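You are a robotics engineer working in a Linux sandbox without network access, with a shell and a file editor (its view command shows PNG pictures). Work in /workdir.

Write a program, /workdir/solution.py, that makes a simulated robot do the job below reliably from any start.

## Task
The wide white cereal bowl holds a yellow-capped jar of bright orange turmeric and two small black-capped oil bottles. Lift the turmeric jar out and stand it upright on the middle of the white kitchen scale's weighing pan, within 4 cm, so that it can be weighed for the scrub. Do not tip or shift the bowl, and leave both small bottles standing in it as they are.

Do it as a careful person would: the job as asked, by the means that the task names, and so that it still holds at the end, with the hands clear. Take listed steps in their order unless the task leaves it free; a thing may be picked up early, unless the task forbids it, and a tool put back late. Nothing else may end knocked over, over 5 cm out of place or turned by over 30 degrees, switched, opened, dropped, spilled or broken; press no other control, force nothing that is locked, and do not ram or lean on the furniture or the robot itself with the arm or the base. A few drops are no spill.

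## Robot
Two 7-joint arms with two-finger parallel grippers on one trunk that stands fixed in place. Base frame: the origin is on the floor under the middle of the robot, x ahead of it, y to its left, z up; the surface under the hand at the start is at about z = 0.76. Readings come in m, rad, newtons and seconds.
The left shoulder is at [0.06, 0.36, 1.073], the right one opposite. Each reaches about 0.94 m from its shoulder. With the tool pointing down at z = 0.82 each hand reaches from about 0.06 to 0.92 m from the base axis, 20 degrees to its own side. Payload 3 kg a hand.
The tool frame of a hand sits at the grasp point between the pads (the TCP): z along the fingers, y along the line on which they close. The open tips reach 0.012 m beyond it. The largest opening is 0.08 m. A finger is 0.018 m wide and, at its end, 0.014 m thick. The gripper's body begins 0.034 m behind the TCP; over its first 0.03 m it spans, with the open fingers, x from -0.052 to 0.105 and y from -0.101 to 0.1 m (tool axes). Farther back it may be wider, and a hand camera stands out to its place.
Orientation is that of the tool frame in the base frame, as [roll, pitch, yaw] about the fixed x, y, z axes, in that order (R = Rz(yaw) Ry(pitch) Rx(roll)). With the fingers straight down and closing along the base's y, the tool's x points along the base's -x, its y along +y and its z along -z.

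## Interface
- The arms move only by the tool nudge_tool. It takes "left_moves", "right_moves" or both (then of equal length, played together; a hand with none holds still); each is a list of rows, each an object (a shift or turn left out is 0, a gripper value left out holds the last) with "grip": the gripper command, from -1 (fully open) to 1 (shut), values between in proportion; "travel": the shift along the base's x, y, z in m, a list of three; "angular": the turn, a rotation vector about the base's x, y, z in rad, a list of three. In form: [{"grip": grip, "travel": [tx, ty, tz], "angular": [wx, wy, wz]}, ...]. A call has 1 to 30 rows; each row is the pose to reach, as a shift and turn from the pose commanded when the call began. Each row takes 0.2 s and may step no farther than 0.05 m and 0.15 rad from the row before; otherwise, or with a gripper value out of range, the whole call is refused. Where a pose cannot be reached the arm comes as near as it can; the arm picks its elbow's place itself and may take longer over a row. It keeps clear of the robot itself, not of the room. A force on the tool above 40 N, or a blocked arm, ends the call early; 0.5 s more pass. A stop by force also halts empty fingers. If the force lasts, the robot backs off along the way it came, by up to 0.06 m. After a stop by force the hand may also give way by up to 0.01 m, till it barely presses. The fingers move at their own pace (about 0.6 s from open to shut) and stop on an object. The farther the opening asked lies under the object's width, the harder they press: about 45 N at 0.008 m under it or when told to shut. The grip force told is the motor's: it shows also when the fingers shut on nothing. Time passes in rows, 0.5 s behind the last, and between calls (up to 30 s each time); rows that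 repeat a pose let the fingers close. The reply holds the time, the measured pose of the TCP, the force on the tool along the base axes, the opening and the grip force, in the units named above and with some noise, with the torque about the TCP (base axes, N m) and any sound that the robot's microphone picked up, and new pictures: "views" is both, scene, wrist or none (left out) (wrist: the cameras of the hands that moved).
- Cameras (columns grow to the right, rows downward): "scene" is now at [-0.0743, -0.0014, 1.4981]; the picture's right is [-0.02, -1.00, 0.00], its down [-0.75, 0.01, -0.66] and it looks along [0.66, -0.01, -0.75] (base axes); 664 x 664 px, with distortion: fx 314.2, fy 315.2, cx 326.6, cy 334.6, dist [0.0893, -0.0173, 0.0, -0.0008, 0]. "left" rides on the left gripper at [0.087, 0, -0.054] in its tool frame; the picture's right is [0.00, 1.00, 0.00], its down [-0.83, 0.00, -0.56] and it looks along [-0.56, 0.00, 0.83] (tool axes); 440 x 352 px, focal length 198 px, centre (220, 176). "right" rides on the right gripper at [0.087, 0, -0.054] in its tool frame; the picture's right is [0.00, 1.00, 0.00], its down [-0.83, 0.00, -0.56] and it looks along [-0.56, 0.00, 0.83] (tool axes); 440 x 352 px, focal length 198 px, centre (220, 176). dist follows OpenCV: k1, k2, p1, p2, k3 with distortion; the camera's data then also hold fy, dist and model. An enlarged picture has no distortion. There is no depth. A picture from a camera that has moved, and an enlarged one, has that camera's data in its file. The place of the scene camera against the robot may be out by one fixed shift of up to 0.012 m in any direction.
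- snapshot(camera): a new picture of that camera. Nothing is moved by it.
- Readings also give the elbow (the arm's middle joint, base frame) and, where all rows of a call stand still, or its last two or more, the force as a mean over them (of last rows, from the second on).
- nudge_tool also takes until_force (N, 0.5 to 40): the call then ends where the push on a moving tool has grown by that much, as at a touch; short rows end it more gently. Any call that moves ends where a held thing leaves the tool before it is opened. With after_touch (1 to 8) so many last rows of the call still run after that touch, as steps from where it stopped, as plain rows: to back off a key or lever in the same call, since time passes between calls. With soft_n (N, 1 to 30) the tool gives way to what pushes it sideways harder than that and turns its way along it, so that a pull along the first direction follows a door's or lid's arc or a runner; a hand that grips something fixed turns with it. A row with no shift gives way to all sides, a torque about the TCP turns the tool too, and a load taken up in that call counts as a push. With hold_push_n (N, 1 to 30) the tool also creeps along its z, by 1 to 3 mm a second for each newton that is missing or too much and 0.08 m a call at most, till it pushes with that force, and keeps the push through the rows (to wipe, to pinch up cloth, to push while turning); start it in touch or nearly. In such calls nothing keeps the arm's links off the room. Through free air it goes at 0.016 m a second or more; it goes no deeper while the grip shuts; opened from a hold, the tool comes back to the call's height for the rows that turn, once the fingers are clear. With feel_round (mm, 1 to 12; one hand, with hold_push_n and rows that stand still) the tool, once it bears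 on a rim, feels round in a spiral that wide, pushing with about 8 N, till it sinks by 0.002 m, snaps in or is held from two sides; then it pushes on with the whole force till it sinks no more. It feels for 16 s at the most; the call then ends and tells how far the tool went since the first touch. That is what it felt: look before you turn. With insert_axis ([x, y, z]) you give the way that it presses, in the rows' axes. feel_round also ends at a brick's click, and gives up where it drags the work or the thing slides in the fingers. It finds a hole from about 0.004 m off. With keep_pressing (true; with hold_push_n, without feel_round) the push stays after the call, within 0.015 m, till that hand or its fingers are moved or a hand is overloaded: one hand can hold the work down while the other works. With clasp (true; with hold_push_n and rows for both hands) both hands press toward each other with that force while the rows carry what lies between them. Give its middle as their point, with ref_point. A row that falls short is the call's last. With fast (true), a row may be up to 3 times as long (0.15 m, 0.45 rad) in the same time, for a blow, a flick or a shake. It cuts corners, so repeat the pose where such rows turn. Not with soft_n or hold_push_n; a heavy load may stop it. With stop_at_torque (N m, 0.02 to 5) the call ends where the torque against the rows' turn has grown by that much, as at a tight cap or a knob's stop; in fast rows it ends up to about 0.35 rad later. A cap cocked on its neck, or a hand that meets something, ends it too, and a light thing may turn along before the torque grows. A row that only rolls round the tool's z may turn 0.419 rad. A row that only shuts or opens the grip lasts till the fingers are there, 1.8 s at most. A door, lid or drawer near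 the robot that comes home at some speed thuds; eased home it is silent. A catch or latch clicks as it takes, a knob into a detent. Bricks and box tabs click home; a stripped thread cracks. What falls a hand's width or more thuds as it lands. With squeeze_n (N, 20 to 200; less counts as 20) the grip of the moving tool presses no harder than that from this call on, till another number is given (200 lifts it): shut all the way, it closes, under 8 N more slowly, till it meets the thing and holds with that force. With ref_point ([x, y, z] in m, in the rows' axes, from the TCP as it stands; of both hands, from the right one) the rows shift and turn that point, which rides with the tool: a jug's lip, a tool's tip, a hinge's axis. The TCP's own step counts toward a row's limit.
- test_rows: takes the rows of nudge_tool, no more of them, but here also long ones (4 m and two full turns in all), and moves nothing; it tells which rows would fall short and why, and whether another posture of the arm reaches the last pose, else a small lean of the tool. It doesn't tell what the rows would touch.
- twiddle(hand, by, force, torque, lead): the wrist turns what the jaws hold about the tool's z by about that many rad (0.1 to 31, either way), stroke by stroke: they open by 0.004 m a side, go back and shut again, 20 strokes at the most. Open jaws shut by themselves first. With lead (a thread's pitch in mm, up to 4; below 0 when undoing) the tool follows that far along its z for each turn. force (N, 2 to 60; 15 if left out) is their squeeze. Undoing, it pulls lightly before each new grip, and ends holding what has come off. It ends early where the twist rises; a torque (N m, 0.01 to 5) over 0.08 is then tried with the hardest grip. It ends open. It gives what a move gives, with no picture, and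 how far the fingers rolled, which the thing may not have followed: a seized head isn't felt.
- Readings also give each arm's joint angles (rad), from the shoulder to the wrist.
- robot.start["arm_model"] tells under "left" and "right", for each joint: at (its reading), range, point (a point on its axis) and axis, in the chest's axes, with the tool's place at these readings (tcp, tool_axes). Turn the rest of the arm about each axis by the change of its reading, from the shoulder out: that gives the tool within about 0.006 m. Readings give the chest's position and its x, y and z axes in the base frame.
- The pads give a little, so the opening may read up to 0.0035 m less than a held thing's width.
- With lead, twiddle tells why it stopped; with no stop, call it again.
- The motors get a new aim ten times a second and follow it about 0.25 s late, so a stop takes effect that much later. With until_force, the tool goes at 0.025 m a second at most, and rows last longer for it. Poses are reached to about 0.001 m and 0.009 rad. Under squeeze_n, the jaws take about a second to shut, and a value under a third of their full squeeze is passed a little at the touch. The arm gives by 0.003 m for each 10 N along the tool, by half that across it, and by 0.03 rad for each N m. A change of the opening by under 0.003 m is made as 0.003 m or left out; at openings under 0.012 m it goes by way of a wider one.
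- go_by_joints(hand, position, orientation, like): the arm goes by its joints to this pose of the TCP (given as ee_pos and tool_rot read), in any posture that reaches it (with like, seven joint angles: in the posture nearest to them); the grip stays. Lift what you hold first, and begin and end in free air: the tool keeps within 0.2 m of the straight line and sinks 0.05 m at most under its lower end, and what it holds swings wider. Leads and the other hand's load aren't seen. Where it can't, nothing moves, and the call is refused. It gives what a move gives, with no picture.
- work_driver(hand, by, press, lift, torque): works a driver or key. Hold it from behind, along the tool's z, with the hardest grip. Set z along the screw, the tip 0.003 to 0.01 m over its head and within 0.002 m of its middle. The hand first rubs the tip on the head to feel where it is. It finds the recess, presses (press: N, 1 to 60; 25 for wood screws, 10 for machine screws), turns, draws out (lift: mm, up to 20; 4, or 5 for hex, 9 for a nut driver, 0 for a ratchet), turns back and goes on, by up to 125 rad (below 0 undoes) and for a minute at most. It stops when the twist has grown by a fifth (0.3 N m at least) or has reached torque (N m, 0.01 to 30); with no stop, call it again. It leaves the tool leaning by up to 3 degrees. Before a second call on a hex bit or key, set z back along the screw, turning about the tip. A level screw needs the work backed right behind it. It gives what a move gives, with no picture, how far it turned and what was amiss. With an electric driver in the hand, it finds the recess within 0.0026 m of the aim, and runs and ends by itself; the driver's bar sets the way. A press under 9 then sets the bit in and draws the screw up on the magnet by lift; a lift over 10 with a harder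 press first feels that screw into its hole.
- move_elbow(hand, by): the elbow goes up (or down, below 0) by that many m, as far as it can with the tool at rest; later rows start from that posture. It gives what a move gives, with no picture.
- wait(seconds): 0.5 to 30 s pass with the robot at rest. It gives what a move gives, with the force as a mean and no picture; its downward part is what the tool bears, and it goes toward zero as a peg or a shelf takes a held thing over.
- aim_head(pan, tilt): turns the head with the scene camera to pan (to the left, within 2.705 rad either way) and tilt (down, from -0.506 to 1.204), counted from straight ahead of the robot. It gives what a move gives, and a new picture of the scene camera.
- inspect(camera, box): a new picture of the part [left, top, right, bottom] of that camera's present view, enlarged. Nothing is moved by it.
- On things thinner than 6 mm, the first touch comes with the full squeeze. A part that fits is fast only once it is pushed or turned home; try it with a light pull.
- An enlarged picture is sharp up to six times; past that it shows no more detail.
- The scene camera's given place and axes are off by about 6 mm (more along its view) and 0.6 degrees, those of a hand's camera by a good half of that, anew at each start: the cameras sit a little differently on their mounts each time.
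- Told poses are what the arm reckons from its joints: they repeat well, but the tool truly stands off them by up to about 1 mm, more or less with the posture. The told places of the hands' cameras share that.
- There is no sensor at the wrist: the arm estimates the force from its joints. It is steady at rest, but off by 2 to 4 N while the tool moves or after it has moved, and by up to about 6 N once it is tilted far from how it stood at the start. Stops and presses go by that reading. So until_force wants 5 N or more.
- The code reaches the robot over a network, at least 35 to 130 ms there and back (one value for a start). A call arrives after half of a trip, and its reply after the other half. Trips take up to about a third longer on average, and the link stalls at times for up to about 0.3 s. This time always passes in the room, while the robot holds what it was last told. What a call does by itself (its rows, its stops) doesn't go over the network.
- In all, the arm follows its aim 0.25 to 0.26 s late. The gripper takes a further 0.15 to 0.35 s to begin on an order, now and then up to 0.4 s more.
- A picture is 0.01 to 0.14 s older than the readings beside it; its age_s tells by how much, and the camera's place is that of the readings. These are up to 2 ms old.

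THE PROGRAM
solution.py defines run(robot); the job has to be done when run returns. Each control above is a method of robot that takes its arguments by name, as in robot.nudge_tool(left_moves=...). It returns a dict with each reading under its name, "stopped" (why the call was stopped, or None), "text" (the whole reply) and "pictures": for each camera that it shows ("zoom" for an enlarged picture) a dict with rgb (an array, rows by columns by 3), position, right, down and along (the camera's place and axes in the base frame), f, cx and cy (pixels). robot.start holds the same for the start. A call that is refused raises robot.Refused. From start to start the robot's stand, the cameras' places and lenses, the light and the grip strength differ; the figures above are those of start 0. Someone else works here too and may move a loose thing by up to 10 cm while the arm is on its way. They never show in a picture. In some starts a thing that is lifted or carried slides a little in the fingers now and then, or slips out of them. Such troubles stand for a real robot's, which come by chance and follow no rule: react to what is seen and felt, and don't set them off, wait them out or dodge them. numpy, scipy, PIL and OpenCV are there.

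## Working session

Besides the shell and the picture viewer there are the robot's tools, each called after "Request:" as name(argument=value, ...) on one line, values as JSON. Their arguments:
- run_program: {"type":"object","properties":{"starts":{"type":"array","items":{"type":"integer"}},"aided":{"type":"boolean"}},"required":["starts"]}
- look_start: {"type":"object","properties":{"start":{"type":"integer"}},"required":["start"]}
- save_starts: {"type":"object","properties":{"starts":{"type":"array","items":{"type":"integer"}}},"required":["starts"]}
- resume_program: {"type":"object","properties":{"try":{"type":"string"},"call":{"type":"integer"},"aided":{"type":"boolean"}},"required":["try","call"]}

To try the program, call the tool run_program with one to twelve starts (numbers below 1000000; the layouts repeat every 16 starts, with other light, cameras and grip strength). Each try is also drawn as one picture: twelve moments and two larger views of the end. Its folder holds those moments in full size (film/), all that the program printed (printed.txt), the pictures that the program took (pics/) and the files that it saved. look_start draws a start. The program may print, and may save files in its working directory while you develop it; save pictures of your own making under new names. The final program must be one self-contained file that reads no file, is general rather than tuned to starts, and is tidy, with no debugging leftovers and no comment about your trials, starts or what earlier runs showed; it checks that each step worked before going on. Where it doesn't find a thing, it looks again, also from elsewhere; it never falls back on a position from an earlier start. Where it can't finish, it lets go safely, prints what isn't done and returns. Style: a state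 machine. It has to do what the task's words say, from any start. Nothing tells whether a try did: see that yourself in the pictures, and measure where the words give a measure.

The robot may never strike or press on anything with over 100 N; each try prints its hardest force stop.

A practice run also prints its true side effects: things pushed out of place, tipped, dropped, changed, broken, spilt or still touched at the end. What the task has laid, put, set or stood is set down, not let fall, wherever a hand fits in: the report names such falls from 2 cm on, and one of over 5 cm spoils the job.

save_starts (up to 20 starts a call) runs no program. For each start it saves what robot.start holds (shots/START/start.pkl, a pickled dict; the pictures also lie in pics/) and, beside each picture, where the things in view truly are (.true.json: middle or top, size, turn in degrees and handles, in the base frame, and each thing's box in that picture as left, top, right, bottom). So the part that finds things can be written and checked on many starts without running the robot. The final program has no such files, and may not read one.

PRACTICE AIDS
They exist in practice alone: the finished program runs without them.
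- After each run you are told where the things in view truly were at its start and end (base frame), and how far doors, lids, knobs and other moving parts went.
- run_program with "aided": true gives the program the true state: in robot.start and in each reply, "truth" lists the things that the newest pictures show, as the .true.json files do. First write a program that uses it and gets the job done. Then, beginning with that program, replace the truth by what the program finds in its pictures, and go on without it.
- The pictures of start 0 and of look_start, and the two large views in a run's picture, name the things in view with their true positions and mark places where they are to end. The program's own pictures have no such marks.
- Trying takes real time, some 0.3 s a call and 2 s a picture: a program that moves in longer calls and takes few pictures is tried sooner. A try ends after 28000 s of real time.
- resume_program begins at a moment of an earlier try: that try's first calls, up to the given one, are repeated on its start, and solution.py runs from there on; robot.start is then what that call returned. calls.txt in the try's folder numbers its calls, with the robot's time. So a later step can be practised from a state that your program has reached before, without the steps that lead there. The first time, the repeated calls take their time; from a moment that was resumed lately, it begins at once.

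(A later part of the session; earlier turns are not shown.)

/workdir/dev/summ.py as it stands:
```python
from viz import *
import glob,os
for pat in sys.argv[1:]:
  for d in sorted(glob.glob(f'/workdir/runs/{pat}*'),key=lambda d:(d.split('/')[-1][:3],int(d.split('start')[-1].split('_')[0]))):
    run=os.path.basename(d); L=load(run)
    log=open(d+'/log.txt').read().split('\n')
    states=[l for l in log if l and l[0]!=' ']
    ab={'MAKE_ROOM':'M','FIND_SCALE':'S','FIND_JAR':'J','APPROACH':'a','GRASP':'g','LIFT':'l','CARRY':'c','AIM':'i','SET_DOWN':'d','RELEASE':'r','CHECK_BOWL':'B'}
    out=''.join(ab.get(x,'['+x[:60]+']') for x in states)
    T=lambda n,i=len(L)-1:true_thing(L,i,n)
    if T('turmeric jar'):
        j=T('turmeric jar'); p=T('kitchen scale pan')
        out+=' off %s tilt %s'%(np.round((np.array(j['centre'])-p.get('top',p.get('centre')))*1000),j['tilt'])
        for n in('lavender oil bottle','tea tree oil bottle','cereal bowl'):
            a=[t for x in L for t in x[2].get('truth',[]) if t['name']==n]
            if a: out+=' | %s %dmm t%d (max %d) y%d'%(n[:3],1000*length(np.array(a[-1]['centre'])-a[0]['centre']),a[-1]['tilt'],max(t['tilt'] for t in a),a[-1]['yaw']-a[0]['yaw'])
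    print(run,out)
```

```bash
cd /workdir/dev && python summ.py 019 | sed 's/Jaglr/*/g' | cut -c1-200; cat ../runs/019*/cyc.txt
```

```text
019_start46 MS******Jaaglr**JaglcidrJB[END ['the bottles were not both seen standing in the bowl']] off [ 1. -3. 50.] tilt 0 | lav 3mm t7 (max 16) y-2 | tea 18mm t38 (max 38) y-9 | cer 0mm t0 (max 0) 
019_start47 MS****JaglcidrJB[END ['the bottles were not both seen standing in the bowl']] off [-1. -4. 50.] tilt 0 | lav 1mm t0 (max 7) y-4 | tea 18mm t40 (max 40) y0 | cer 0mm t0 (max 0) y0
019_start48 MS**Jaaglr*****JaglcidrJB[END ['the bottles were not both seen standing in the bowl']] off [-3. -2. 50.] tilt 0 | lav 4mm t0 (max 9) y-4 | tea 18mm t38 (max 38) y-2 | cer 0mm t0 (max 0) y0
019_start49 MSJaglJJa[END ["the jar was not seen standing on the pan's middle: the] off [-239.  261.   36.] tilt 49 | lav 5mm t0 (max 3) y-2 | tea 19mm t38 (max 38) y-8 | cer 0mm t0 (max 0) y0
019_start50 MSJaglJaglcidrJB[END ['the bottles were not both seen standing in the bowl']] off [-1. -4. 50.] tilt 0 | lav 21mm t39 (max 39) y-2 | tea 19mm t39 (max 39) y7 | cer 0mm t0 (max 0) y0
019_start51 MSJaglJaglJJagJagJaglcJaglcJJagJa[END ["the jar was not seen standing on the pan's middle: the] off [-220.  263.   39.] tilt 58 | lav 22mm t78 (max 78) y73 | tea 13mm t38 (max 39) y2 | cer
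019_start52 MSJaglJaglcidrJB[END []] off [ 1. -3. 50.] tilt 0 | lav 3mm t0 (max 9) y-6 | tea 20mm t40 (max 40) y-2 | cer 0mm t0 (max 0) y0
019_start53 MSJaglJaaglcidrJB[END []] off [ 1. -6. 50.] tilt 0 | lav 19mm t41 (max 41) y1 | tea 6mm t0 (max 4) y7 | cer 0mm t0 (max 0) y0
019_start54 MSJagl*JaglJaaglJaaglcidrJB[END []] off [ 0. -2. 50.] tilt 0 | lav 5mm t0 (max 5) y1 | tea 21mm t41 (max 41) y-8 | cer 0mm t0 (max 0) y0
[(2.5, 3), (3, 35)] L8/1/0 d6/7/5 L9/0/0 d2/4/1 L10/1/0 d9/8/6 L9/0/0 d4/4/3 L3/10/38
[(2.5, 3), (3, 35)] L2/3/3 d3/2/2 L3/3/2 d3/1/2 L4/3/0 d3/1/4 L4/3/0 d8/7/40 L8/0/40
[(2.5, 3), (3, 35)] L5/1/3 d10/5/10 L10/0/1 d6/5/7 L6/0/1 d6/5/6 L9/0/1 d3/3/2 L8/0/0 d4/3/3 L3/0/38
[(2.5, 3), (3, 48)] L3/3/0 d8/39/39 L7/39/39
[(2.5, 3), (3, 48)] L2/3/3 d5/7/4 L41/42/39
[(2, 3), (2, 15), (0.5, 25), (0.5, 42)] L3/3/1 d7/9/18 L7/0/40
[(2, 3), (2, 15), (0.5, 25), (0.5, 42)] L3/3/0 d9/41/4 L9/41/0
[(2, 3), (2, 15), (0.5, 25), (0.5, 42)] L3/3/3 d5/0/3 L8/1/1 d12/2/9 L12/0/2 d11/3/40 L11/0/41
```

```bash
cd /workdir && wc dev/main.py && sed -n 1,420p dev/main.py
```

```text
  960  4651 42234 dev/main.py
"""Lift the turmeric jar out of the cereal bowl and stand it on the kitchen scale.

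The right hand does the work and is guided by its own camera. Lengths are in metres,
angles in radians, and places in the robot's base frame unless said otherwise.
"""
from collections import Counter
from dataclasses import dataclass
from enum import Enum, auto
from functools import cached_property

import cv2
import numpy as np
from scipy import ndimage
from scipy.spatial.transform import Rotation

UP = np.array([0.0, 0.0, 1.0])
TABLE_Z = 0.76
SHOULDER = np.array([0.06, -0.36, 1.073])
WORK_MIDDLE = np.array([0.6, -0.05, TABLE_Z])
SEARCH_PLACES = [np.array([x, y, TABLE_Z])
                 for x, y in ((0.45, 0.15), (0.65, 0.05), (0.7, -0.2), (0.45, -0.15))]

# The jar, with heights over its foot. The powder shows over and under the label.
JAR_RADIUS, JAR_HEIGHT = 0.0215, 0.103
CAP_RADIUS, CAP_MIDDLE = 0.0194, 0.094
CAP_SPAN, POWDER_SPAN, BASE_SPAN = (0.0855, 0.1025), (0.0568, 0.074), (0.002, 0.009)

# The bowl, and the oil bottles that stand in it.
BOWL_RADIUS, BOWL_RIM_Z = 0.075, TABLE_Z + 0.068
BOTTLE_RADIUS, BOTTLE_CAP_RADIUS, BOTTLE_TOP_Z = 0.016, 0.012, TABLE_Z + 0.094

# The scale, in its own axes: from the pan's middle, x away from the display.
PAN_Z = TABLE_Z + 0.018
SCALE_MIDDLE, SCALE_HALF = np.array([-0.018, 0.0]), np.array([0.11, 0.085])
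DISPLAY_AT, DISPLAY_HALF = np.array([-0.104, 0.0]), np.array([0.012, 0.030])
BUTTON_AT, BUTTON_RADIUS = np.array([-0.104, -0.055]), 0.009

# The gripper, in tool axes. The pad's outline is as the hand camera sees it.
CAMERA_IN_TOOL = np.array([0.087, 0.0, -0.054])
OPEN_PAD_IN_TOOL = np.array([0.0, 0.0453, 0.0025])
PAD_OUTLINE = 0.001 * np.array([(-3.6, -11.2), (7.0, -11.2), (9.1, -4.3), (6.4, 5.8),
                                (4.3, 12.2), (-4.0, 12.2), (-10.3, 1.4)])


# ---------------------------------------------------------------- geometry

def length(vector):
    return float(np.linalg.norm(vector))


def unit(vector):
    return vector / max(length(vector), 1e-9)


def apart(a, b):
    """The level distance between two places."""
    return length((a - b)[:2])


def angle_between(a, b):
    return float(np.arccos(np.clip(unit(a) @ unit(b), -1, 1)))


def at_height(point, z):
    return np.array([point[0], point[1], z])


def ramp(values, zero, one):
    return np.clip((values - zero) / (one - zero), 0, 1)


def circle(count):
    angles = np.linspace(0, 2 * np.pi, count, endpoint=False)
    return np.column_stack([np.cos(angles), np.sin(angles)])


def grid(reach, step):
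    """A square array of (x, y) offsets."""
    ticks = np.arange(-reach, reach + step / 2, step)
    return np.dstack(np.meshgrid(ticks, ticks))


def turned(points, yaw):
    cos, sin = np.cos(yaw), np.sin(yaw)
    return points @ np.array([[cos, sin], [-sin, cos]])


def square_to(axis):
    """Two unit vectors, as rows, square to the axis and to each other."""
    return np.linalg.svd(axis[None])[2][1:]


def in_work_area(point):
    return point[0] > 0.2 and apart(point, SHOULDER) < 0.95 and point[2] < TABLE_Z + 0.25


@dataclass
class Pose:
    place: np.ndarray
    turn: Rotation

    def apply(self, points):
        return self.place + self.turn.apply(points)

    def inverse(self):
        return Pose(-self.turn.inv().apply(self.place), self.turn.inv())

    def shifted(self, shift):
        return Pose(self.place + shift, self.turn)

    def raised_to(self, z):
        return Pose(at_height(self.place, max(self.place[2], z)), self.turn)

    def backed(self, distance):
        return Pose(self.apply(-distance * UP), self.turn)


@dataclass
class Jar:
    cap: np.ndarray     # middle of the cap
    axis: np.ndarray    # from the foot to the cap

    def point(self, height):
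        return self.cap + (height - CAP_MIDDLE) * self.axis

    def carried(self, pose):
        return Jar(pose.apply(self.cap), pose.turn.apply(self.axis))

    def outline(self, eye, span, radius):
        """The closed outline of the part between two heights, as it shows from the eye."""
        eye_height = (eye - self.foot) @ self.axis
        toward = eye - self.point(eye_height)
        spokes = radius * np.array([unit(toward), unit(np.cross(self.axis, toward))])
        grazing = np.arccos(radius / max(length(toward), 1.02 * radius))
        near = np.linspace(-grazing, grazing, 40)
        far = np.linspace(-grazing, grazing - 2 * np.pi, 40)
        low = far if eye_height < span[0] <= BASE_SPAN[0] else near
        high = far if eye_height > span[1] >= CAP_SPAN[1] else near
        return np.vstack([self.point(height) + np.column_stack([np.cos(arc), np.sin(arc)]) @ spokes
                          for height, arc in zip((*span, span[0]), (low, high[::-1], low[:1]))])

    @property
    def foot(self):
        return self.point(0.0)

    @property
    def tilt(self):
        return angle_between(self.axis, UP)

    @property
    def lowest(self):
        return min(self.foot[2], self.point(JAR_HEIGHT)[2]) - JAR_RADIUS * np.sin(self.tilt)

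    def rests(self):
        """Whether it is at a height at which the table, the bowl or the scale bears it."""
        return TABLE_Z - 0.02 < self.lowest < PAN_Z + 0.025


@dataclass
class Scale:
    pan: np.ndarray     # middle of the pan's top
    yaw: float

    def bears(self, jar, height_error):
        """Whether the jar stands upright on the middle of the pan."""
        return (apart(jar.foot, self.pan) < 0.03 and abs(jar.foot[2] - PAN_Z) < height_error
                and jar.tilt < np.radians(9))

    def distance(self, places):
        """How far these (x, y) places lie outside the scale's edge."""
        local = turned(places - self.pan[:2], -self.yaw) - SCALE_MIDDLE
        return (np.abs(local) - SCALE_HALF).max(axis=-1)


# ---------------------------------------------------------------- seeing

class View:
    """A picture, freed of distortion and colour cast, with its camera."""

    def __init__(self, picture, shift=0.0):
        self.position = np.asarray(picture["position"], float) + shift
        self.axes = np.array([picture[name] for name in ("right", "down", "along")], float)
        self.focal = np.array([picture["f"], picture.get("fy", picture["f"])], float)
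        self.centre = np.array([picture["cx"], picture["cy"]]) - 0.5
        self.lens = np.vstack([np.column_stack([np.diag(self.focal), self.centre]), UP])
        self.picture = picture

    @cached_property
    def rgb(self):
        rgb = np.asarray(self.picture["rgb"], np.float32) / 255
        if self.picture.get("dist") is not None:
            rgb = cv2.undistort(rgb, self.lens, np.asarray(self.picture["dist"], float))
        sample = rgb[::4, ::4].reshape(-1, 3)
        high, low = sample.max(axis=1), sample.min(axis=1)
        greys = sample[(high > 0.4) & (high < 0.97) & (low > 0.8 * high)]
        if len(greys) > 100:
            rgb = rgb / np.median(greys / greys.mean(axis=1, keepdims=True), axis=0)
        return rgb

    @cached_property
    def log_brightness(self):
        return np.log(self.rgb.max(axis=2) + 0.05)

    @cached_property
    def warm_colours(self):
        """How cap-yellow, and how turmeric-orange, each pixel is."""
        smooth = cv2.GaussianBlur(self.rgb, (0, 0), 0.6)
        hue, saturation, value = cv2.split(cv2.cvtColor(smooth, cv2.COLOR_RGB2HSV))
        vivid = ramp(saturation * value / (value + 0.15), 0.12, 0.55)
        return (vivid * ramp(hue, 34, 40) * ramp(hue, 68, 60),
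                vivid * ramp(hue, 10, 20) * ramp(hue, 44, 39))

    def project(self, points):
        local = (np.asarray(points) - self.position) @ self.axes.T
        return self.centre + self.focal * local[..., :2] / np.maximum(local[..., 2:], 1e-3)

    def ray(self, pixel):
        return unit(np.append((pixel - self.centre) / self.focal, 1.0) @ self.axes)

    def pixels_per_metre(self, point):
        return self.focal[0] / max((point - self.position) @ self.axes[2], 0.02)

    def shows(self, pixels, margin=0):
        size = np.array(self.rgb.shape[1::-1]) - 1
        return np.all((pixels >= margin) & (pixels <= size - margin), axis=-1)

    def sample(self, image, places, z):
        """The image's values at a two-dimensional array of (x, y) places on the level z."""
        to_level = np.column_stack([np.eye(3)[:, :2], z * UP - self.position])
        pixels = cv2.perspectiveTransform(places.astype(np.float32),
                                          self.lens @ self.axes @ to_level)
        return cv2.remap(image, pixels, None, cv2.INTER_LINEAR, borderMode=cv2.BORDER_REPLICATE)


def find_pad(view, pad, side):
    """Contrast and pixel of the dark finger pad that is expected at the point pad."""
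    reach = 60
    corner = np.round(view.project(pad)) - reach
    patch = cv2.getRectSubPix(view.log_brightness, (2 * reach + 1,) * 2, tuple(corner + reach))
    best = (-np.inf, None)
    for size in (0.88, 0.94, 1.0, 1.06, 1.13):
        outline = PAD_OUTLINE * (-side, 1) * size * view.pixels_per_metre(pad) + 35
        shape = cv2.fillPoly(np.zeros((71, 71), np.uint8),
                             [np.round(16 * outline).astype(np.int32)], 1, shift=4)
        outer = cv2.dilate(shape, np.ones((7, 7))) - shape
        inner = shape - cv2.erode(shape, np.ones((7, 7)))
        contrast = cv2.filter2D(patch, -1, outer / outer.sum() - inner / inner.sum())
        _, score, _, pixel = cv2.minMaxLoc(contrast[30:-30, 30:-30])
        if score > best[0]:
            best = (score, corner + 30 + pixel)
    return best


def camera_mount_error(view, tool):
    """How far the hand camera sits from its told place (tool axes), by the open pads."""
    rows, misses = [], []
    for side in (-1, 1):
        pad = tool.apply(OPEN_PAD_IN_TOOL * (1, side, 1))
        contrast, pixel = find_pad(view, pad, side)
        if contrast < 0.35:
            return None
        across = square_to(view.ray(pixel))
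        rows.append(across)
        misses.append(across @ (pad - view.position))
    shift, residue = np.linalg.lstsq(np.vstack(rows), np.hstack(misses), rcond=None)[:2]
    if length(shift) > 0.02 or residue.sum() > 0.002 ** 2:
        return None
    return tool.turn.inv().apply(shift)


def yellow_caps(view):
    """Rough places of the yellow patches whose size fits the jar's cap, the nearest first."""
    found = []
    yellow, orange = view.warm_colours
    mask = ((yellow > 0.55) & (yellow >= orange)).astype(np.uint8)
    mask = cv2.morphologyEx(mask, cv2.MORPH_OPEN, np.ones((3, 3)))
    for contour in cv2.findContours(mask, cv2.RETR_EXTERNAL, cv2.CHAIN_APPROX_SIMPLE)[0]:
        hull = cv2.convexHull(contour)
        moments = cv2.moments(hull)
        if moments["m00"] < 30 or cv2.contourArea(contour) < 0.6 * moments["m00"]:
            continue
        ray = view.ray(np.array([moments["m10"], moments["m01"]]) / moments["m00"])
        area = moments["m00"] + 0.5 * cv2.arcLength(hull, True)
        solid_angle = area / view.focal.prod() * (ray @ view.axes[2]) ** 3
        place = view.position + ray * CAP_RADIUS * np.sqrt(np.pi / solid_angle)
        if place[2] > TABLE_Z - 0.45 * (view.position[2] - TABLE_Z):
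            if place[2] < TABLE_Z + JAR_RADIUS:
                place += ray * (TABLE_Z + JAR_RADIUS - place[2]) / ray[2]
            found.append(place)
    return sorted(found, key=lambda place: length(place - view.position))


def jar_outlines(view, jar):
    """The outlines of cap, powder and base in the picture, as evenly spaced points."""
    outlines = []
    for part in ((CAP_SPAN, CAP_RADIUS), (POWDER_SPAN, JAR_RADIUS), (BASE_SPAN, JAR_RADIUS)):
        pixels = view.project(jar.outline(view.position, *part))
        run = np.append(0, np.linalg.norm(np.diff(pixels, axis=0), axis=1).cumsum())
        stations = np.linspace(0, run[-1], 42, endpoint=False)
        outlines.append([np.interp(stations, run, values) for values in pixels.T])
    return np.transpose(outlines, (0, 2, 1))


def outline_weights(view, jar, outlines):
    """The length, in cap rims, that each outline point stands for; 0 where it can't show."""
    spacing = np.linalg.norm(np.diff(outlines, axis=1), axis=2).max(axis=1, keepdims=True)
    weights = view.shows(outlines) * spacing / spacing[0] / outlines.shape[1]
    if angle_between(view.position - jar.point(JAR_HEIGHT), jar.axis) > np.radians(52):
        # At a glancing angle the cap's top mirrors its surroundings, and its far edge is lost.
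        middle, top = view.project([jar.cap, jar.point(JAR_HEIGHT)])
        weights[0] *= (outlines[0] - top) @ (top - middle) < 0
    cap = outlines[0].astype(np.float32)
    for part, span in ((1, POWDER_SPAN), (2, BASE_SPAN)):
        sight = view.position - jar.point(span[0])
        slant = (length(np.cross(sight, jar.axis)) - JAR_RADIUS) / length(sight)
        weights[part] *= slant * (span[1] - span[0]) * view.focal[0] / length(sight) > 2
        weights[part] *= [cv2.pointPolygonTest(cap, tuple(pixel), False) < 0
                          for pixel in outlines[part]]
    return weights


def colour_edges(view, outlines, reach):
    """For each outline point: its outward normal, and the offset and strength of the edge
    that the part's colour has along it."""
    ahead = np.roll(outlines, -1, axis=1) - np.roll(outlines, 1, axis=1)
    normals = ahead[..., ::-1] * (1, -1)
    normals *= np.sign((normals * outlines).sum(axis=(1, 2), keepdims=True))
    normals /= np.linalg.norm(normals, axis=2, keepdims=True) + 1e-9
    steps = np.arange(-np.ceil(reach) - 1.5, np.ceil(reach) + 1.51, 0.5)
    pixels = (outlines[:, :, None] + steps[:, None] * normals[:, :, None]).astype(np.float32)
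    yellow, orange = view.warm_colours
    colour = np.array([cv2.remap(image, part, None, cv2.INTER_LINEAR,
                                 borderMode=cv2.BORDER_REPLICATE)
                       for image, part in zip((yellow, orange, orange), pixels)])
    drops, steps = colour[..., :-6] - colour[..., 6:], steps[3:-3]
    drops = ndimage.uniform_filter1d(drops, 3) * (1 - 0.4 * (steps / steps[-1]) ** 2)
    return normals, steps[drops.argmax(axis=2)], ramp(drops.max(axis=2), 0.1, 0.5)


def fit_jar(view, guess):
    """Draw the outlines of the guessed jar onto the picture's colour edges.

    Gives the jar and its support: the length of outline that lies on edges, less a share of the
    length that doesn't.
    """
    def nudged(change):
        return Jar(jar.cap + 0.001 * change[:3], unit(jar.axis + 0.02 * change[3:] @ across))

    jar, across = guess, square_to(guess.axis)
    for reach in (0.008, 0.008, 0.006, 0.005, 0.004, 0.003, 0.002, 0.002):
        reach = max(2.0, reach * view.pixels_per_metre(jar.cap))
        outlines = jar_outlines(view, jar)
        normals, offsets, strengths = colour_edges(view, outlines, reach)
        strengths *= outline_weights(view, jar, outlines)
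        if length(outlines[2].mean(axis=0) - outlines[1].mean(axis=0)) < 3 * reach:
            strengths[2] = 0    # the base's edges could be taken for the powder's
        effects = np.array([((jar_outlines(view, nudged(change)) - outlines) * normals)
                            .sum(axis=2).ravel() for change in np.eye(5)])
        back = np.append(np.zeros(3), -across @ jar.axis / 0.02)
        change = np.zeros(5)
        for tolerance in (reach, reach / 2, reach / 4, reach / 4):
            misses = (offsets.ravel() - change @ effects) / tolerance
            weighted = effects * strengths.ravel() / (1 + misses ** 2) ** 2
            change = np.linalg.solve(weighted @ effects.T + 0.001 * np.eye(5),
                                     weighted @ offsets.ravel() + 0.001 * back)
        jar = nudged(change)
    outlines = jar_outlines(view, jar)
    _, offsets, strengths = colour_edges(view, outlines, reach)
    on_edge = strengths * ramp(np.abs(offsets), reach, reach / 3)
    doubt = np.array([[0.3], [0.3], [0.1]])
    return jar, (outline_weights(view, jar, outlines) * (on_edge - doubt)).sum()


def best_fit(view, guesses):
    """The best supported jar that grows out of one of the guesses, or None."""
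    jar, support = max((fit_jar(view, guess) for guess in guesses), key=lambda fit: fit[1])
    return jar if support > 0.3 else None


def find_jar(view):
    """The jar, standing, leaning or lying: a yellow cap with orange powder next to it."""
    leaning = [unit(at_height(way, rise)) for rise in (0.0, 1.0) for way in circle(12)]
    for place in filter(in_work_area, yellow_caps(view)):
        def powder_share(axis):
            pixels = jar_outlines(view, Jar(place, axis))[1]
            pixels = (0.8 * pixels + 0.2 * pixels.mean(axis=0)).astype(np.float32)
            return cv2.remap(view.warm_colours[1], pixels[None], None, cv2.INTER_LINEAR).mean()

        axes = [UP] + sorted(leaning, key=powder_share)[-4:]
        jar = best_fit(view, [Jar(place, axis) for axis in axes])
        if jar and jar.rests():
            return jar
    return None


def find_bowl(view, around):
    """The middle of the bowl's rim, which is brighter than the bowl's inside all round."""
    places = around[:2] + grid(0.14, 0.002).reshape(-1, 2)
    rim, inside = (view.sample(view.log_brightness, places[:, None] + radius * circle(32),
                               BOWL_RIM_Z) for radius in (BOWL_RADIUS - 0.001, BOWL_RADIUS - 0.009))
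    scores = np.clip(rim - inside, -0.1, 0.15).mean(axis=1)
    return at_height(places[scores.argmax()], BOWL_RIM_Z) if scores.max() > 0.1 else None


def find_bottles(view, bowl):
    """Tops of the (at most two) black-capped bottles that stand in the bowl, from above."""
    places = bowl[:2] + grid(0.045, 0.001).reshape(-1, 2)

    def ring(share):
        spokes = share * BOTTLE_CAP_RADIUS * circle(20)
        return view.sample(view.log_brightness, places[:, None] + spokes, BOTTLE_TOP_Z)

    inside = np.hstack([ring(0.4), ring(0.8)])
    darkness = np.median(view.log_brightness[::4, ::4]) - inside.mean(axis=1)
    roundness = np.clip(ring(1.2) - ring(0.85), -0.2, 0.4).mean(axis=1)
    scores = np.where((darkness > 0.8) & (roundness > 0.08), darkness + 2 * roundness, 0.0)
    bottles = []
    while len(bottles) < 2 and scores.max() > 0:
        best = places[scores.argmax()]
        bottles.append(at_height(best, BOTTLE_TOP_Z))
```

```bash
cd /workdir && sed -n 420,1000p dev/main.py
```

```text
        bottles.append(at_height(best, BOTTLE_TOP_Z))
        scores[np.linalg.norm(places - best, axis=1) < 2.1 * BOTTLE_CAP_RADIUS] = 0
    return bottles


def find_scale(view, around, reach):
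    """The scale, known by its dark tare button and the greenish display beside it."""
    step = 0.0015
    places = around[:2] + grid(reach, step)
    level = view.sample(view.log_brightness, places, PAN_Z)
    disc = cv2.getStructuringElement(cv2.MORPH_ELLIPSE, (2 * round(BUTTON_RADIUS / step) + 1,) * 2)
    spots = cv2.morphologyEx(level, cv2.MORPH_BLACKHAT, np.ones((len(disc) + 6,) * 2))
    spots = cv2.filter2D(spots, -1, disc / disc.sum())
    peaks = (spots == ndimage.maximum_filter(spots, len(disc))) & (spots > 0.15)
    buttons = places[peaks][np.argsort(-spots[peaks])]
    buttons = [b for b in buttons if view.shows(view.project(at_height(b, PAN_Z)), 3)][:25]

    panel = DISPLAY_AT + np.mgrid[-0.018:0.0301:0.002, -0.07:0.0501:0.002].reshape(2, -1).T
    on_display = np.all(np.abs(panel - DISPLAY_AT) < DISPLAY_HALF + 1e-4, axis=1)
    on_button = np.linalg.norm(panel - BUTTON_AT, axis=1) < BUTTON_RADIUS
    yaws = np.radians(np.arange(-180, 180, 1.5))
    spread = np.array([turned(panel - BUTTON_AT, yaw) for yaw in yaws])
    blur = min(0.002 * view.pixels_per_metre(around), 2.5)     # melts the display's digits
    red, green, blue = cv2.split(cv2.GaussianBlur(view.rgb, (0, 0), blur))
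    brightness = np.log(green + 0.05)
    greenness = np.clip((2 * green - red - blue) / (green + 0.15), -0.05, 0.2)

    def likeness(image, samples, pattern):
        seen = view.sample(image, samples, PAN_Z)
        seen -= seen.mean(axis=1, keepdims=True)
        return seen @ unit(pattern - pattern.mean()) / (np.linalg.norm(seen, axis=1) + 1e-6)

    best_score, best = 0.66, None
    for button in buttons:
        scores = np.minimum(
            likeness(brightness, button + spread, -0.4 * on_display - on_button),
            likeness(greenness, button + spread, 1.0 * on_display))
        if scores.max() > best_score:
            best_score, yaw = scores.max(), yaws[scores.argmax()]
            best = Scale(at_height(button - turned(BUTTON_AT, yaw), PAN_Z), yaw)
    return best


# ---------------------------------------------------------------- moving

FULL_OPENING, GRASP_OPENING = 0.08, 0.066
TOUCH_FORCE = 6
POINTING_DOWN = Rotation.from_euler("y", np.pi)
WRIST_MIDDLE, WRIST_SPAN = np.radians(50), np.radians(152)


def bearing(place):
    """The direction in which the right arm reaches to this place."""
    return np.arctan2(place[1] - SHOULDER[1], place[0] - SHOULDER[0])


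def pointing_down(yaw):
    return Rotation.from_rotvec(yaw * UP) * POINTING_DOWN


def swing(start, end):
    """The least turn that takes one direction into another."""
    return Rotation.from_rotvec(unit(np.cross(start, end)) * angle_between(start, end))


def lean_and_yaw(pose):
    """The tool's lean, as a rotation vector, and its yaw, counted within the wrist's range."""
    lean = swing(-UP, pose.turn.apply(UP))
    yaw = (lean.inv() * pose.turn * POINTING_DOWN.inv()).as_rotvec()[2]
    middle = bearing(pose.place) + WRIST_MIDDLE
    return lean.as_rotvec(), middle + (yaw - middle + np.pi) % (2 * np.pi) - np.pi


def poses_between(start, end, speed):
    """Poses 0.2 s apart from start to end; the wrist turns the way that is open to it."""
    first, last = (np.hstack([pose.place, *lean_and_yaw(pose)]) for pose in (start, end))
    way = last - first
    count = int(max(length(way[:3]) / (0.2 * speed), (length(way[3:6]) + abs(way[6])) / 0.14)) + 1
    return [Pose(row[:3], Rotation.from_rotvec(row[3:6]) * pointing_down(row[6]))
            for row in np.linspace(first, last, count + 1)[1:]]


def grip_for(opening):
    return float(np.clip(1 - 2 * opening / FULL_OPENING, -1, 1))


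class Hand:
    """One of the robot's hands, with its latest readings and its camera."""

    def __init__(self, robot, side):
        self.robot, self.side = robot, side
        self.reply = robot.start
        self.mount_errors = []

    @property
    def pose(self):
        return Pose(np.array(self.reply[f"{self.side}_ee_pos"]),
                    Rotation.from_euler("xyz", self.reply[f"{self.side}_tool_rot"]))

    @property
    def opening(self):
        return self.reply[f"{self.side}_width"]

    @property
    def holds_jar(self):
        return 0.03 < self.opening < 0.05 and self.reply[f"{self.side}_grasp_force"] > 5

    @property
    def is_wide_open(self):
        return self.opening > FULL_OPENING - 0.0015

    def view(self):
        """What the hand camera sees now. Wide-open pads also tell how the camera truly sits."""
        picture = ((self.reply.get("pictures") or {}).get(self.side)
                   or self.robot.snapshot(camera=self.side)["pictures"][self.side])
        error = camera_mount_error(View(picture), self.pose) if self.is_wide_open else None
        if error is not None:
            self.mount_errors.append(error)
        error = np.median(self.mount_errors or [np.zeros(3)], axis=0)
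        return View(picture, self.pose.turn.apply(error))

    def rows(self, poses):
        start = self.pose
        return [{"travel": (pose.place - start.place).tolist(),
                 "angular": (pose.turn * start.turn.inv()).as_rotvec().tolist()} for pose in poses]

    def play(self, rows, **options):
        self.reply = self.robot.nudge_tool(**{f"{self.side}_moves": rows}, **options)
        return not self.reply["stopped"]

    def follow(self, legs, **options):
        """Go through the (pose, speed) legs. Tells whether nothing stopped the hand."""
        poses = [self.pose]
        for end, speed in legs:
            poses += poses_between(poses[-1], end, speed)
        del poses[0]
        while poses:
            rows = self.rows(poses[:30])
            count = next((i for i, row in enumerate(rows) if length(row["angular"]) > 2.9), 30)
            if not self.play(rows[:count], **options):
                return False
            del poses[:count]
            if poses:
                poses[:1] = poses_between(self.pose, poses[0], 0.2)
        return True

    def go(self, pose, speed=0.2, **options):
        return self.follow([(pose, speed)], **options)

    def is_at(self, pose):
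        return (length(self.pose.place - pose.place) < 0.005
                and (self.pose.turn * pose.turn.inv()).magnitude() < 0.06)

    def set_opening(self, *openings):
        self.play([{"grip": grip_for(opening)} for opening in openings])

    def let_go(self):
        """Open by degrees, so that the jar settles between the pads and clings to neither."""
        gaps = (0.002, 0.002, 0.002, 0.006, 0.006, 0.011, 0.011)
        self.set_opening(*(self.opening + gap for gap in gaps), GRASP_OPENING)


# ---------------------------------------------------------------- planning

LOOKING_HEIGHT = TABLE_Z + 0.30
SIDEWAYS = np.radians(75)       # the tool's yaw from the bearing: its camera looks across the arm
STANDOFF = 0.06
HANG = JAR_HEIGHT + 0.015       # no held jar reaches lower under the TCP, however far it slides

# The way up, as (off the bottles, up, speed) from the grasp. The bottles lean on the jar, so a
# jar that rose straight would drag them over or catch their caps with its foot.
LIFT_OFF = ((0.0025, 0.003, 0.02), (0.003, 0.022, 0.04))
RISE = ((0.003, 0.048, 0.06), (0.019, 0.062, 0.08), (0.022, 0.085, 0.12))

# Ways to hold the jar, best first: the TCP's height on it, and the tool's bend from its axis.
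BY_SIDE, BY_GLASS, BY_CAP = 0.066, 0.075, 0.090
HOLDS = [(height, np.radians(bend)) for height, bend in
         ((BY_GLASS, 0), (BY_CAP, 0), (BY_SIDE, -70), (BY_CAP, 30), (BY_CAP, -30), (BY_CAP, 55))]

# Points on the fingers, from shut on the jar to open, and on the gripper's body, in tool axes.
HAND_POINTS = np.array(
    [(x, side * y, z) for side in (-1, 1) for x in (-0.009, 0.009)
     for y in (0.021, 0.034, 0.047) for z in (0.012, -0.005, -0.02)]
    + [(x, y, z) for x in (-0.052, -0.01, 0.035)
       for y in np.linspace(-0.1, 0.1, 11) for z in (-0.034, -0.07, -0.11)]
    + [(x, y, -0.034) for x in (0.07, 0.105) for y in (-0.02, 0.02)])


def within_reach(place, reach):
    outward = at_height(place - SHOULDER, 0.0)
    return place - max(0.0, length(outward) - reach) * unit(outward)


def overhead(place):
    """The tool pose at which the hand camera looks down on this place."""
    turn = pointing_down(bearing(place) + SIDEWAYS) * Rotation.from_euler("y", np.radians(15))
    camera = at_height(within_reach(place, 0.72), LOOKING_HEIGHT)
    return Pose(camera - turn.apply(CAMERA_IN_TOOL), turn)


def standing_pose(held, foot):
    """The tool pose that stands the jar (held: in tool axes) upright on this place."""
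    upright = swing(held.axis, -UP)
    fingers = (POINTING_DOWN * upright).apply(UP)
    # A hand that has to lean far does so toward its own shoulder.
    yaw = SIDEWAYS if upright.magnitude() < np.radians(25) else -np.arctan2(fingers[1], fingers[0])
    turn = pointing_down(bearing(foot) + yaw) * upright
    return Pose(within_reach(foot, 0.80) - turn.apply(held.foot), turn)


@dataclass
class Table:
    """What has been seen on the table."""
    scale: Scale = None
    bowl: np.ndarray = None
    bottles: tuple = ()

    def in_bowl(self, place, margin=0.0):
        return self.bowl is not None and apart(place, self.bowl) < BOWL_RADIUS + margin

    def clearance(self, points):
        """How near the points come to the table top, the scale, the bowl or a bottle."""
        flat, z = points[:, :2], points[:, 2]
        solids = [(self.scale.distance(flat), PAN_Z)]
        if self.bowl is not None:
            from_wall = np.linalg.norm(flat - self.bowl[:2], axis=1) - (BOWL_RADIUS - 0.004)
            solids.append((np.abs(from_wall) - 0.004, BOWL_RIM_Z))
        for top in self.bottles:
            distance = np.linalg.norm(flat - top[:2], axis=1)
            solids += [(distance - BOTTLE_CAP_RADIUS, top[2]),
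                       (distance - BOTTLE_RADIUS, top[2] - 0.03)]
        gaps = [np.maximum(beside, z - top) for beside, top in solids]
        return np.min([z - TABLE_Z, *gaps])

    def best_grasp(self, jar):
        """The tool pose that takes the jar with the most room and the surest hold, or None."""
        best_merit, best = -np.inf, None
        for rank, (height, bend) in enumerate(HOLDS):
            for roll in np.radians(np.arange(0, 360, 4)):
                turn = swing(UP, jar.axis) * pointing_down(roll) * Rotation.from_euler("y", -bend)
                grasp = Pose(jar.point(height), turn)
                lean, yaw = lean_and_yaw(grasp)
                twist = abs(yaw - bearing(grasp.place) - WRIST_MIDDLE)
                if length(lean) > np.radians(50) or twist > WRIST_SPAN:
                    continue
                room = self.clearance(grasp.apply(HAND_POINTS))
                merit = min(room, 0.010) - 0.005 * min(rank, 2) - 0.001 * twist - 0.005 * length(lean)
                if room > 0.001 and merit > best_merit:
                    best_merit, best = merit, grasp
        return best

    def away_from_bottles(self, jar):
        """The level direction that takes the jar off the bottles beside it; zero if none is."""
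        pushes = [unit(at_height(jar.foot - top, 0.0)) for top in self.bottles
                  if apart(jar.foot, top) < 0.06]
        return unit(sum(pushes, np.zeros(3)))

    def over_the_rim(self, start):
        """Legs that raise the held jar high enough, and take it past the bowl toward the scale."""
        line = np.linspace(start.place, self.scale.pan, 40)
        over_bowl = [place for place in line if self.in_bowl(place, JAR_RADIUS + 0.01)]
        over_bottle = any(apart(place, top) < 0.042 for top in self.bottles for place in line)
        height = (BOTTLE_TOP_Z if over_bottle else BOWL_RIM_Z) + HANG
        return [(Pose(at_height(place, height), start.turn), 0.12)
                for place in [start.place, *over_bowl[-1:]]]

    def free_spot(self, near):
        """A place on the table top that is clear of both the bowl and the scale."""
        if self.bowl is None:
            return at_height(near, TABLE_Z)
        return at_height(max(np.linspace(self.bowl, self.scale.pan, 40), key=lambda place: min(
            apart(place, self.bowl) - BOWL_RADIUS, self.scale.distance(place[:2]))), TABLE_Z)


# ---------------------------------------------------------------- the job

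class State(Enum):
    MAKE_ROOM = auto()
    FIND_SCALE = auto()
    FIND_JAR = auto()
    APPROACH = auto()
    GRASP = auto()
    LIFT = auto()
    CARRY = auto()
    AIM = auto()
    SET_DOWN = auto()
    RELEASE = auto()
    CHECK_BOWL = auto()
    DONE = auto()


class CannotFinish(Exception):
    pass


class Job:
    """Each state is the method of that name; it checks its work and gives the next state."""

    MOST_VISITS, MOST_REGRASPS = 14, 3

    def __init__(self, robot):
        self.robot = robot
        self.hand, self.idle_hand = Hand(robot, "right"), Hand(robot, "left")
        self.table = Table()
        self.jar = None             # where it was last seen
        self.held = None            # how it sits in the hand, in tool axes
        self.grasp_pose = None
        self.way_out = []
        self.regrasps = 0
        self.scale_just_seen = False
        self.faults = []

    def run(self):
        state, visits = State.MAKE_ROOM, Counter()
        try:
            while state is not State.DONE:
                visits[state] += 1
                if visits[state] > self.MOST_VISITS:
                    raise CannotFinish(f"the step {state.name} had to be repeated too often")
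                state = getattr(self, state.name.lower())()
        except (CannotFinish, self.robot.Refused) as trouble:
            self.faults.append(f"the jar was not seen standing on the pan's middle: {trouble}")
        try:
            self.clear_off()
        except self.robot.Refused as trouble:
            self.faults.append(f"the hand could not be drawn clear: {trouble}")
        for fault in self.faults:
            print("Not done:", fault)
        if not self.faults:
            print("Done: the turmeric jar stands on the middle of the scale's pan.")

    # States

    def make_room(self):
        """Take a first look for the jar with the left hand, and move that hand aside."""
        left = self.idle_hand
        self.jar = find_jar(left.view())
        aside = Pose(np.array([0.42, 0.58, TABLE_Z + 0.36]), pointing_down(np.radians(-55)))
        left.follow([(left.pose.raised_to(aside.place[2]), 0.2), (aside, 0.2)])
        self.hand.reply = left.reply
        arrived = length(left.pose.place - aside.place) < 0.1
        return State.FIND_SCALE if arrived else State.MAKE_ROOM

    def find_scale(self):
        def hints_in(view):
            return [hint.pan for hint in [find_scale(view, WORK_MIDDLE, 0.42)] if hint]

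        scale = find_scale(self.hand.view(), WORK_MIDDLE, 0.42)
        places = self.places_to_try(self.table.scale and self.table.scale.pan, hints_in)
        while scale is None:
            place = next(places, None)
            if place is None:
                raise CannotFinish("the scale is nowhere to be seen")
            scale = find_scale(self.look_down_on(place), place, 0.3)
        self.table.scale, self.scale_just_seen = scale, True
        return State.CARRY if self.hand.holds_jar else State.FIND_JAR

    def find_jar(self):
        """Look down on the jar and its surroundings: either it is in place or it is fetched."""
        if not self.hand.is_wide_open:
            self.hand.set_opening(FULL_OPENING)
        for place in self.places_to_try(self.jar and self.jar.cap, yellow_caps):
            view = self.look_down_on(place)
            jar = find_jar(view)
            if jar:
                break
        else:
            raise CannotFinish("the jar is nowhere to be seen")
        # From above, a slight lean can't be told from none.
        self.jar = Jar(jar.cap, UP) if jar.tilt < np.radians(15) else jar
        if apart(jar.cap, place) > 0.025:
            return State.FIND_JAR

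        scale_shows = self.see_scale(view)
        if self.table.scale.bears(self.jar, 0.02):
            return State.CHECK_BOWL if scale_shows or self.scale_just_seen else State.FIND_SCALE
        bowl = find_bowl(view, jar.cap)
        if bowl is not None:
            self.table.bowl, self.table.bottles = bowl, find_bottles(view, bowl)
        return State.APPROACH

    def approach(self):
        """Hover short of the grasp, and measure the jar again from close by."""
        grasp = self.table.best_grasp(self.jar)
        if grasp is None:
            raise CannotFinish("there is no room for the fingers round the jar")
        standoff = grasp.backed(STANDOFF)
        self.hand.set_opening(GRASP_OPENING)
        arrived = self.hand.follow([(standoff.raised_to(BOTTLE_TOP_Z + 0.1), 0.2), (standoff, 0.1)])
        expected, jar = self.jar, best_fit(self.hand.view(), [self.jar])
        if not arrived or not jar or apart(jar.cap, expected.cap) > 0.008:
            return State.FIND_JAR
        self.jar = jar
        if angle_between(jar.axis, expected.axis) > np.radians(7):
            return State.APPROACH
        self.grasp_pose = grasp.shifted(jar.point(BY_GLASS) - expected.point(BY_GLASS))
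        return State.GRASP

    def grasp(self):
        """Reach round the jar, see that it is between the fingers, and shut them."""
        if self.hand.go(self.grasp_pose, 0.05, until_force=TOUCH_FORCE):
            jar = best_fit(self.hand.view(), [self.jar])
            if jar and length(jar.cap - self.jar.cap) < 0.01 and self.hand.is_at(self.grasp_pose):
                tool = self.hand.pose
                off_middle = tool.inverse().apply(jar.point(BY_GLASS)) * (0, 1, 0)
                if length(off_middle) > 0.002:
                    self.hand.go(Pose(tool.apply(off_middle), tool.turn), 0.02)
                self.hand.set_opening(0.0)
                if self.hand.holds_jar:
                    self.held = jar.carried(self.hand.pose.inverse())
                    return State.LIFT
                self.hand.set_opening(GRASP_OPENING)
        self.hand.go(self.grasp_pose.backed(STANDOFF), 0.06)
        return State.FIND_JAR

    def lift(self):
        """Raise the jar a little and see that it came along; if it didn't, take it anew."""
        gripped, self.scale_just_seen = self.held, False
        away = self.table.away_from_bottles(self.jar)
        lift_off, rise = ([(self.hand.pose.shifted(off * away + up * UP), speed)
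                           for off, up, speed in way] for way in (LIFT_OFF, RISE))
        self.hand.follow(lift_off)
        if not self.hand.holds_jar:
            return self.jar_lost()
        firm = self.see_held_jar(self.hand.view()) and self.held.cap[2] - gripped.cap[2] < 0.01
        if not firm and self.regrasps < self.MOST_REGRASPS:
            self.regrasps += 1
            self.hand.go(self.grasp_pose, 0.02, until_force=TOUCH_FORCE)
            return State.RELEASE
        self.way_out = rise + self.table.over_the_rim(rise[-1][0])
        return State.CARRY

    def carry(self):
        """Bring the jar, upright, to a little over the pan."""
        over_pan = standing_pose(self.held, self.table.scale.pan).raised_to(PAN_Z + HANG)
        legs = self.way_out or [(self.hand.pose.raised_to(PAN_Z + HANG), 0.08)]
        self.way_out = []
        arrived = self.hand.follow(legs + [(over_pan, 0.2)])
        if not self.hand.holds_jar:
            return self.jar_lost()
        return State.AIM if arrived else State.FIND_SCALE

    def aim(self):
        """See where the pan is now, and how the jar sits in the hand now."""
        view, expected = self.hand.view(), self.table.scale.pan
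        self.see_held_jar(view)
        if not self.see_scale(view) and not self.scale_just_seen:
            return State.FIND_SCALE
        return State.CARRY if apart(self.table.scale.pan, expected) > 0.025 else State.SET_DOWN

    def set_down(self):
        """Lower the jar till the pan bears it, and see that it stands right."""
        self.scale_just_seen = False
        touched = self.lower_onto(self.table.scale.pan)
        if not self.hand.holds_jar:
            return self.jar_lost()
        view = self.hand.view()
        self.see_held_jar(view)
        self.see_scale(view)
        return State.RELEASE if touched and self.table.scale.bears(self.jar, 0.01) else State.CARRY

    def release(self):
        self.jar = self.held.carried(self.hand.pose)
        self.hand.let_go()
        if self.hand.opening < GRASP_OPENING - 0.01:
            return State.RELEASE
        self.hand.go(self.hand.pose.backed(STANDOFF), 0.06)
        return State.FIND_JAR

    def check_bowl(self):
        before = WORK_MIDDLE if self.table.bowl is None else self.table.bowl
        for place in (before, *SEARCH_PLACES):
            view = self.look_down_on(place)
            bowl = find_bowl(view, place)
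            if bowl is not None:
                if apart(bowl, place) > 0.025:
                    view = self.look_down_on(bowl)
                if sum(apart(top, bowl) < 0.04 for top in find_bottles(view, bowl)) < 2:
                    self.faults.append("the bottles were not both seen standing in the bowl")
                return State.DONE
        self.faults.append("the bowl was not seen standing on the table")
        return State.DONE

    # Looking

    def look_down_on(self, place):
        clear = self.hand.pose.raised_to(BOTTLE_TOP_Z + HANG)
        self.hand.follow([(clear, 0.15), (overhead(place), 0.2)])
        return self.hand.view()

    def places_to_try(self, known, hints_in):
        """Where a thing was last seen, where other cameras show it, then the whole work area."""
        if known is not None:
            yield known
        for camera in ("left", "scene"):
            view = View(self.robot.snapshot(camera=camera)["pictures"][camera])
            yield from filter(in_work_area, hints_in(view))
        yield from SEARCH_PLACES

    def see_scale(self, view):
        """Measure the scale's place again. Tells whether the picture showed it."""
        scale = find_scale(view, self.table.scale.pan, 0.25)
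        self.table.scale = scale or self.table.scale
        return scale is not None

    def see_held_jar(self, view):
        """Measure how the jar sits in the hand. Tells whether the picture showed it."""
        tool = self.hand.pose
        slips = [Pose(slide * UP, Rotation.from_euler("y", pivot)) for slide, pivot in
                 ((0.0, 0.0), (0.012, 0.0), (0.026, 0.0), (0.005, -0.25), (0.005, 0.25))]
        jar = best_fit(view, [self.held.carried(slip).carried(tool) for slip in slips])
        self.jar = jar or self.held.carried(tool)
        self.held = self.jar.carried(tool.inverse())
        return jar is not None

    # Handling

    def lower_onto(self, place):
        """Bring the held jar down, upright, on this place. Tells whether it touched."""
        standing = standing_pose(self.held, place)
        return (self.hand.go(standing.shifted(0.015 * UP), 0.06)
                and not self.hand.go(standing.shifted(-0.015 * UP), 0.02, until_force=TOUCH_FORCE))

    def jar_lost(self):
        self.jar = self.held.carried(self.hand.pose)
        self.hand.go(self.hand.pose.shifted(0.04 * UP), 0.1)
        return State.FIND_JAR

    def clear_off(self):
        """Set down what the hand still holds, and draw the hand back."""
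        if self.hand.holds_jar:
            spot, height = self.table.free_spot(self.grasp_pose.place), BOTTLE_TOP_Z + HANG
            self.hand.follow([(self.hand.pose.raised_to(height), 0.1),
                              (standing_pose(self.held, spot).raised_to(height), 0.15)])
            self.lower_onto(spot)
            self.release()
        self.hand.go(self.hand.pose.raised_to(LOOKING_HEIGHT), 0.15)


def run(robot):
    Job(robot).run()
```

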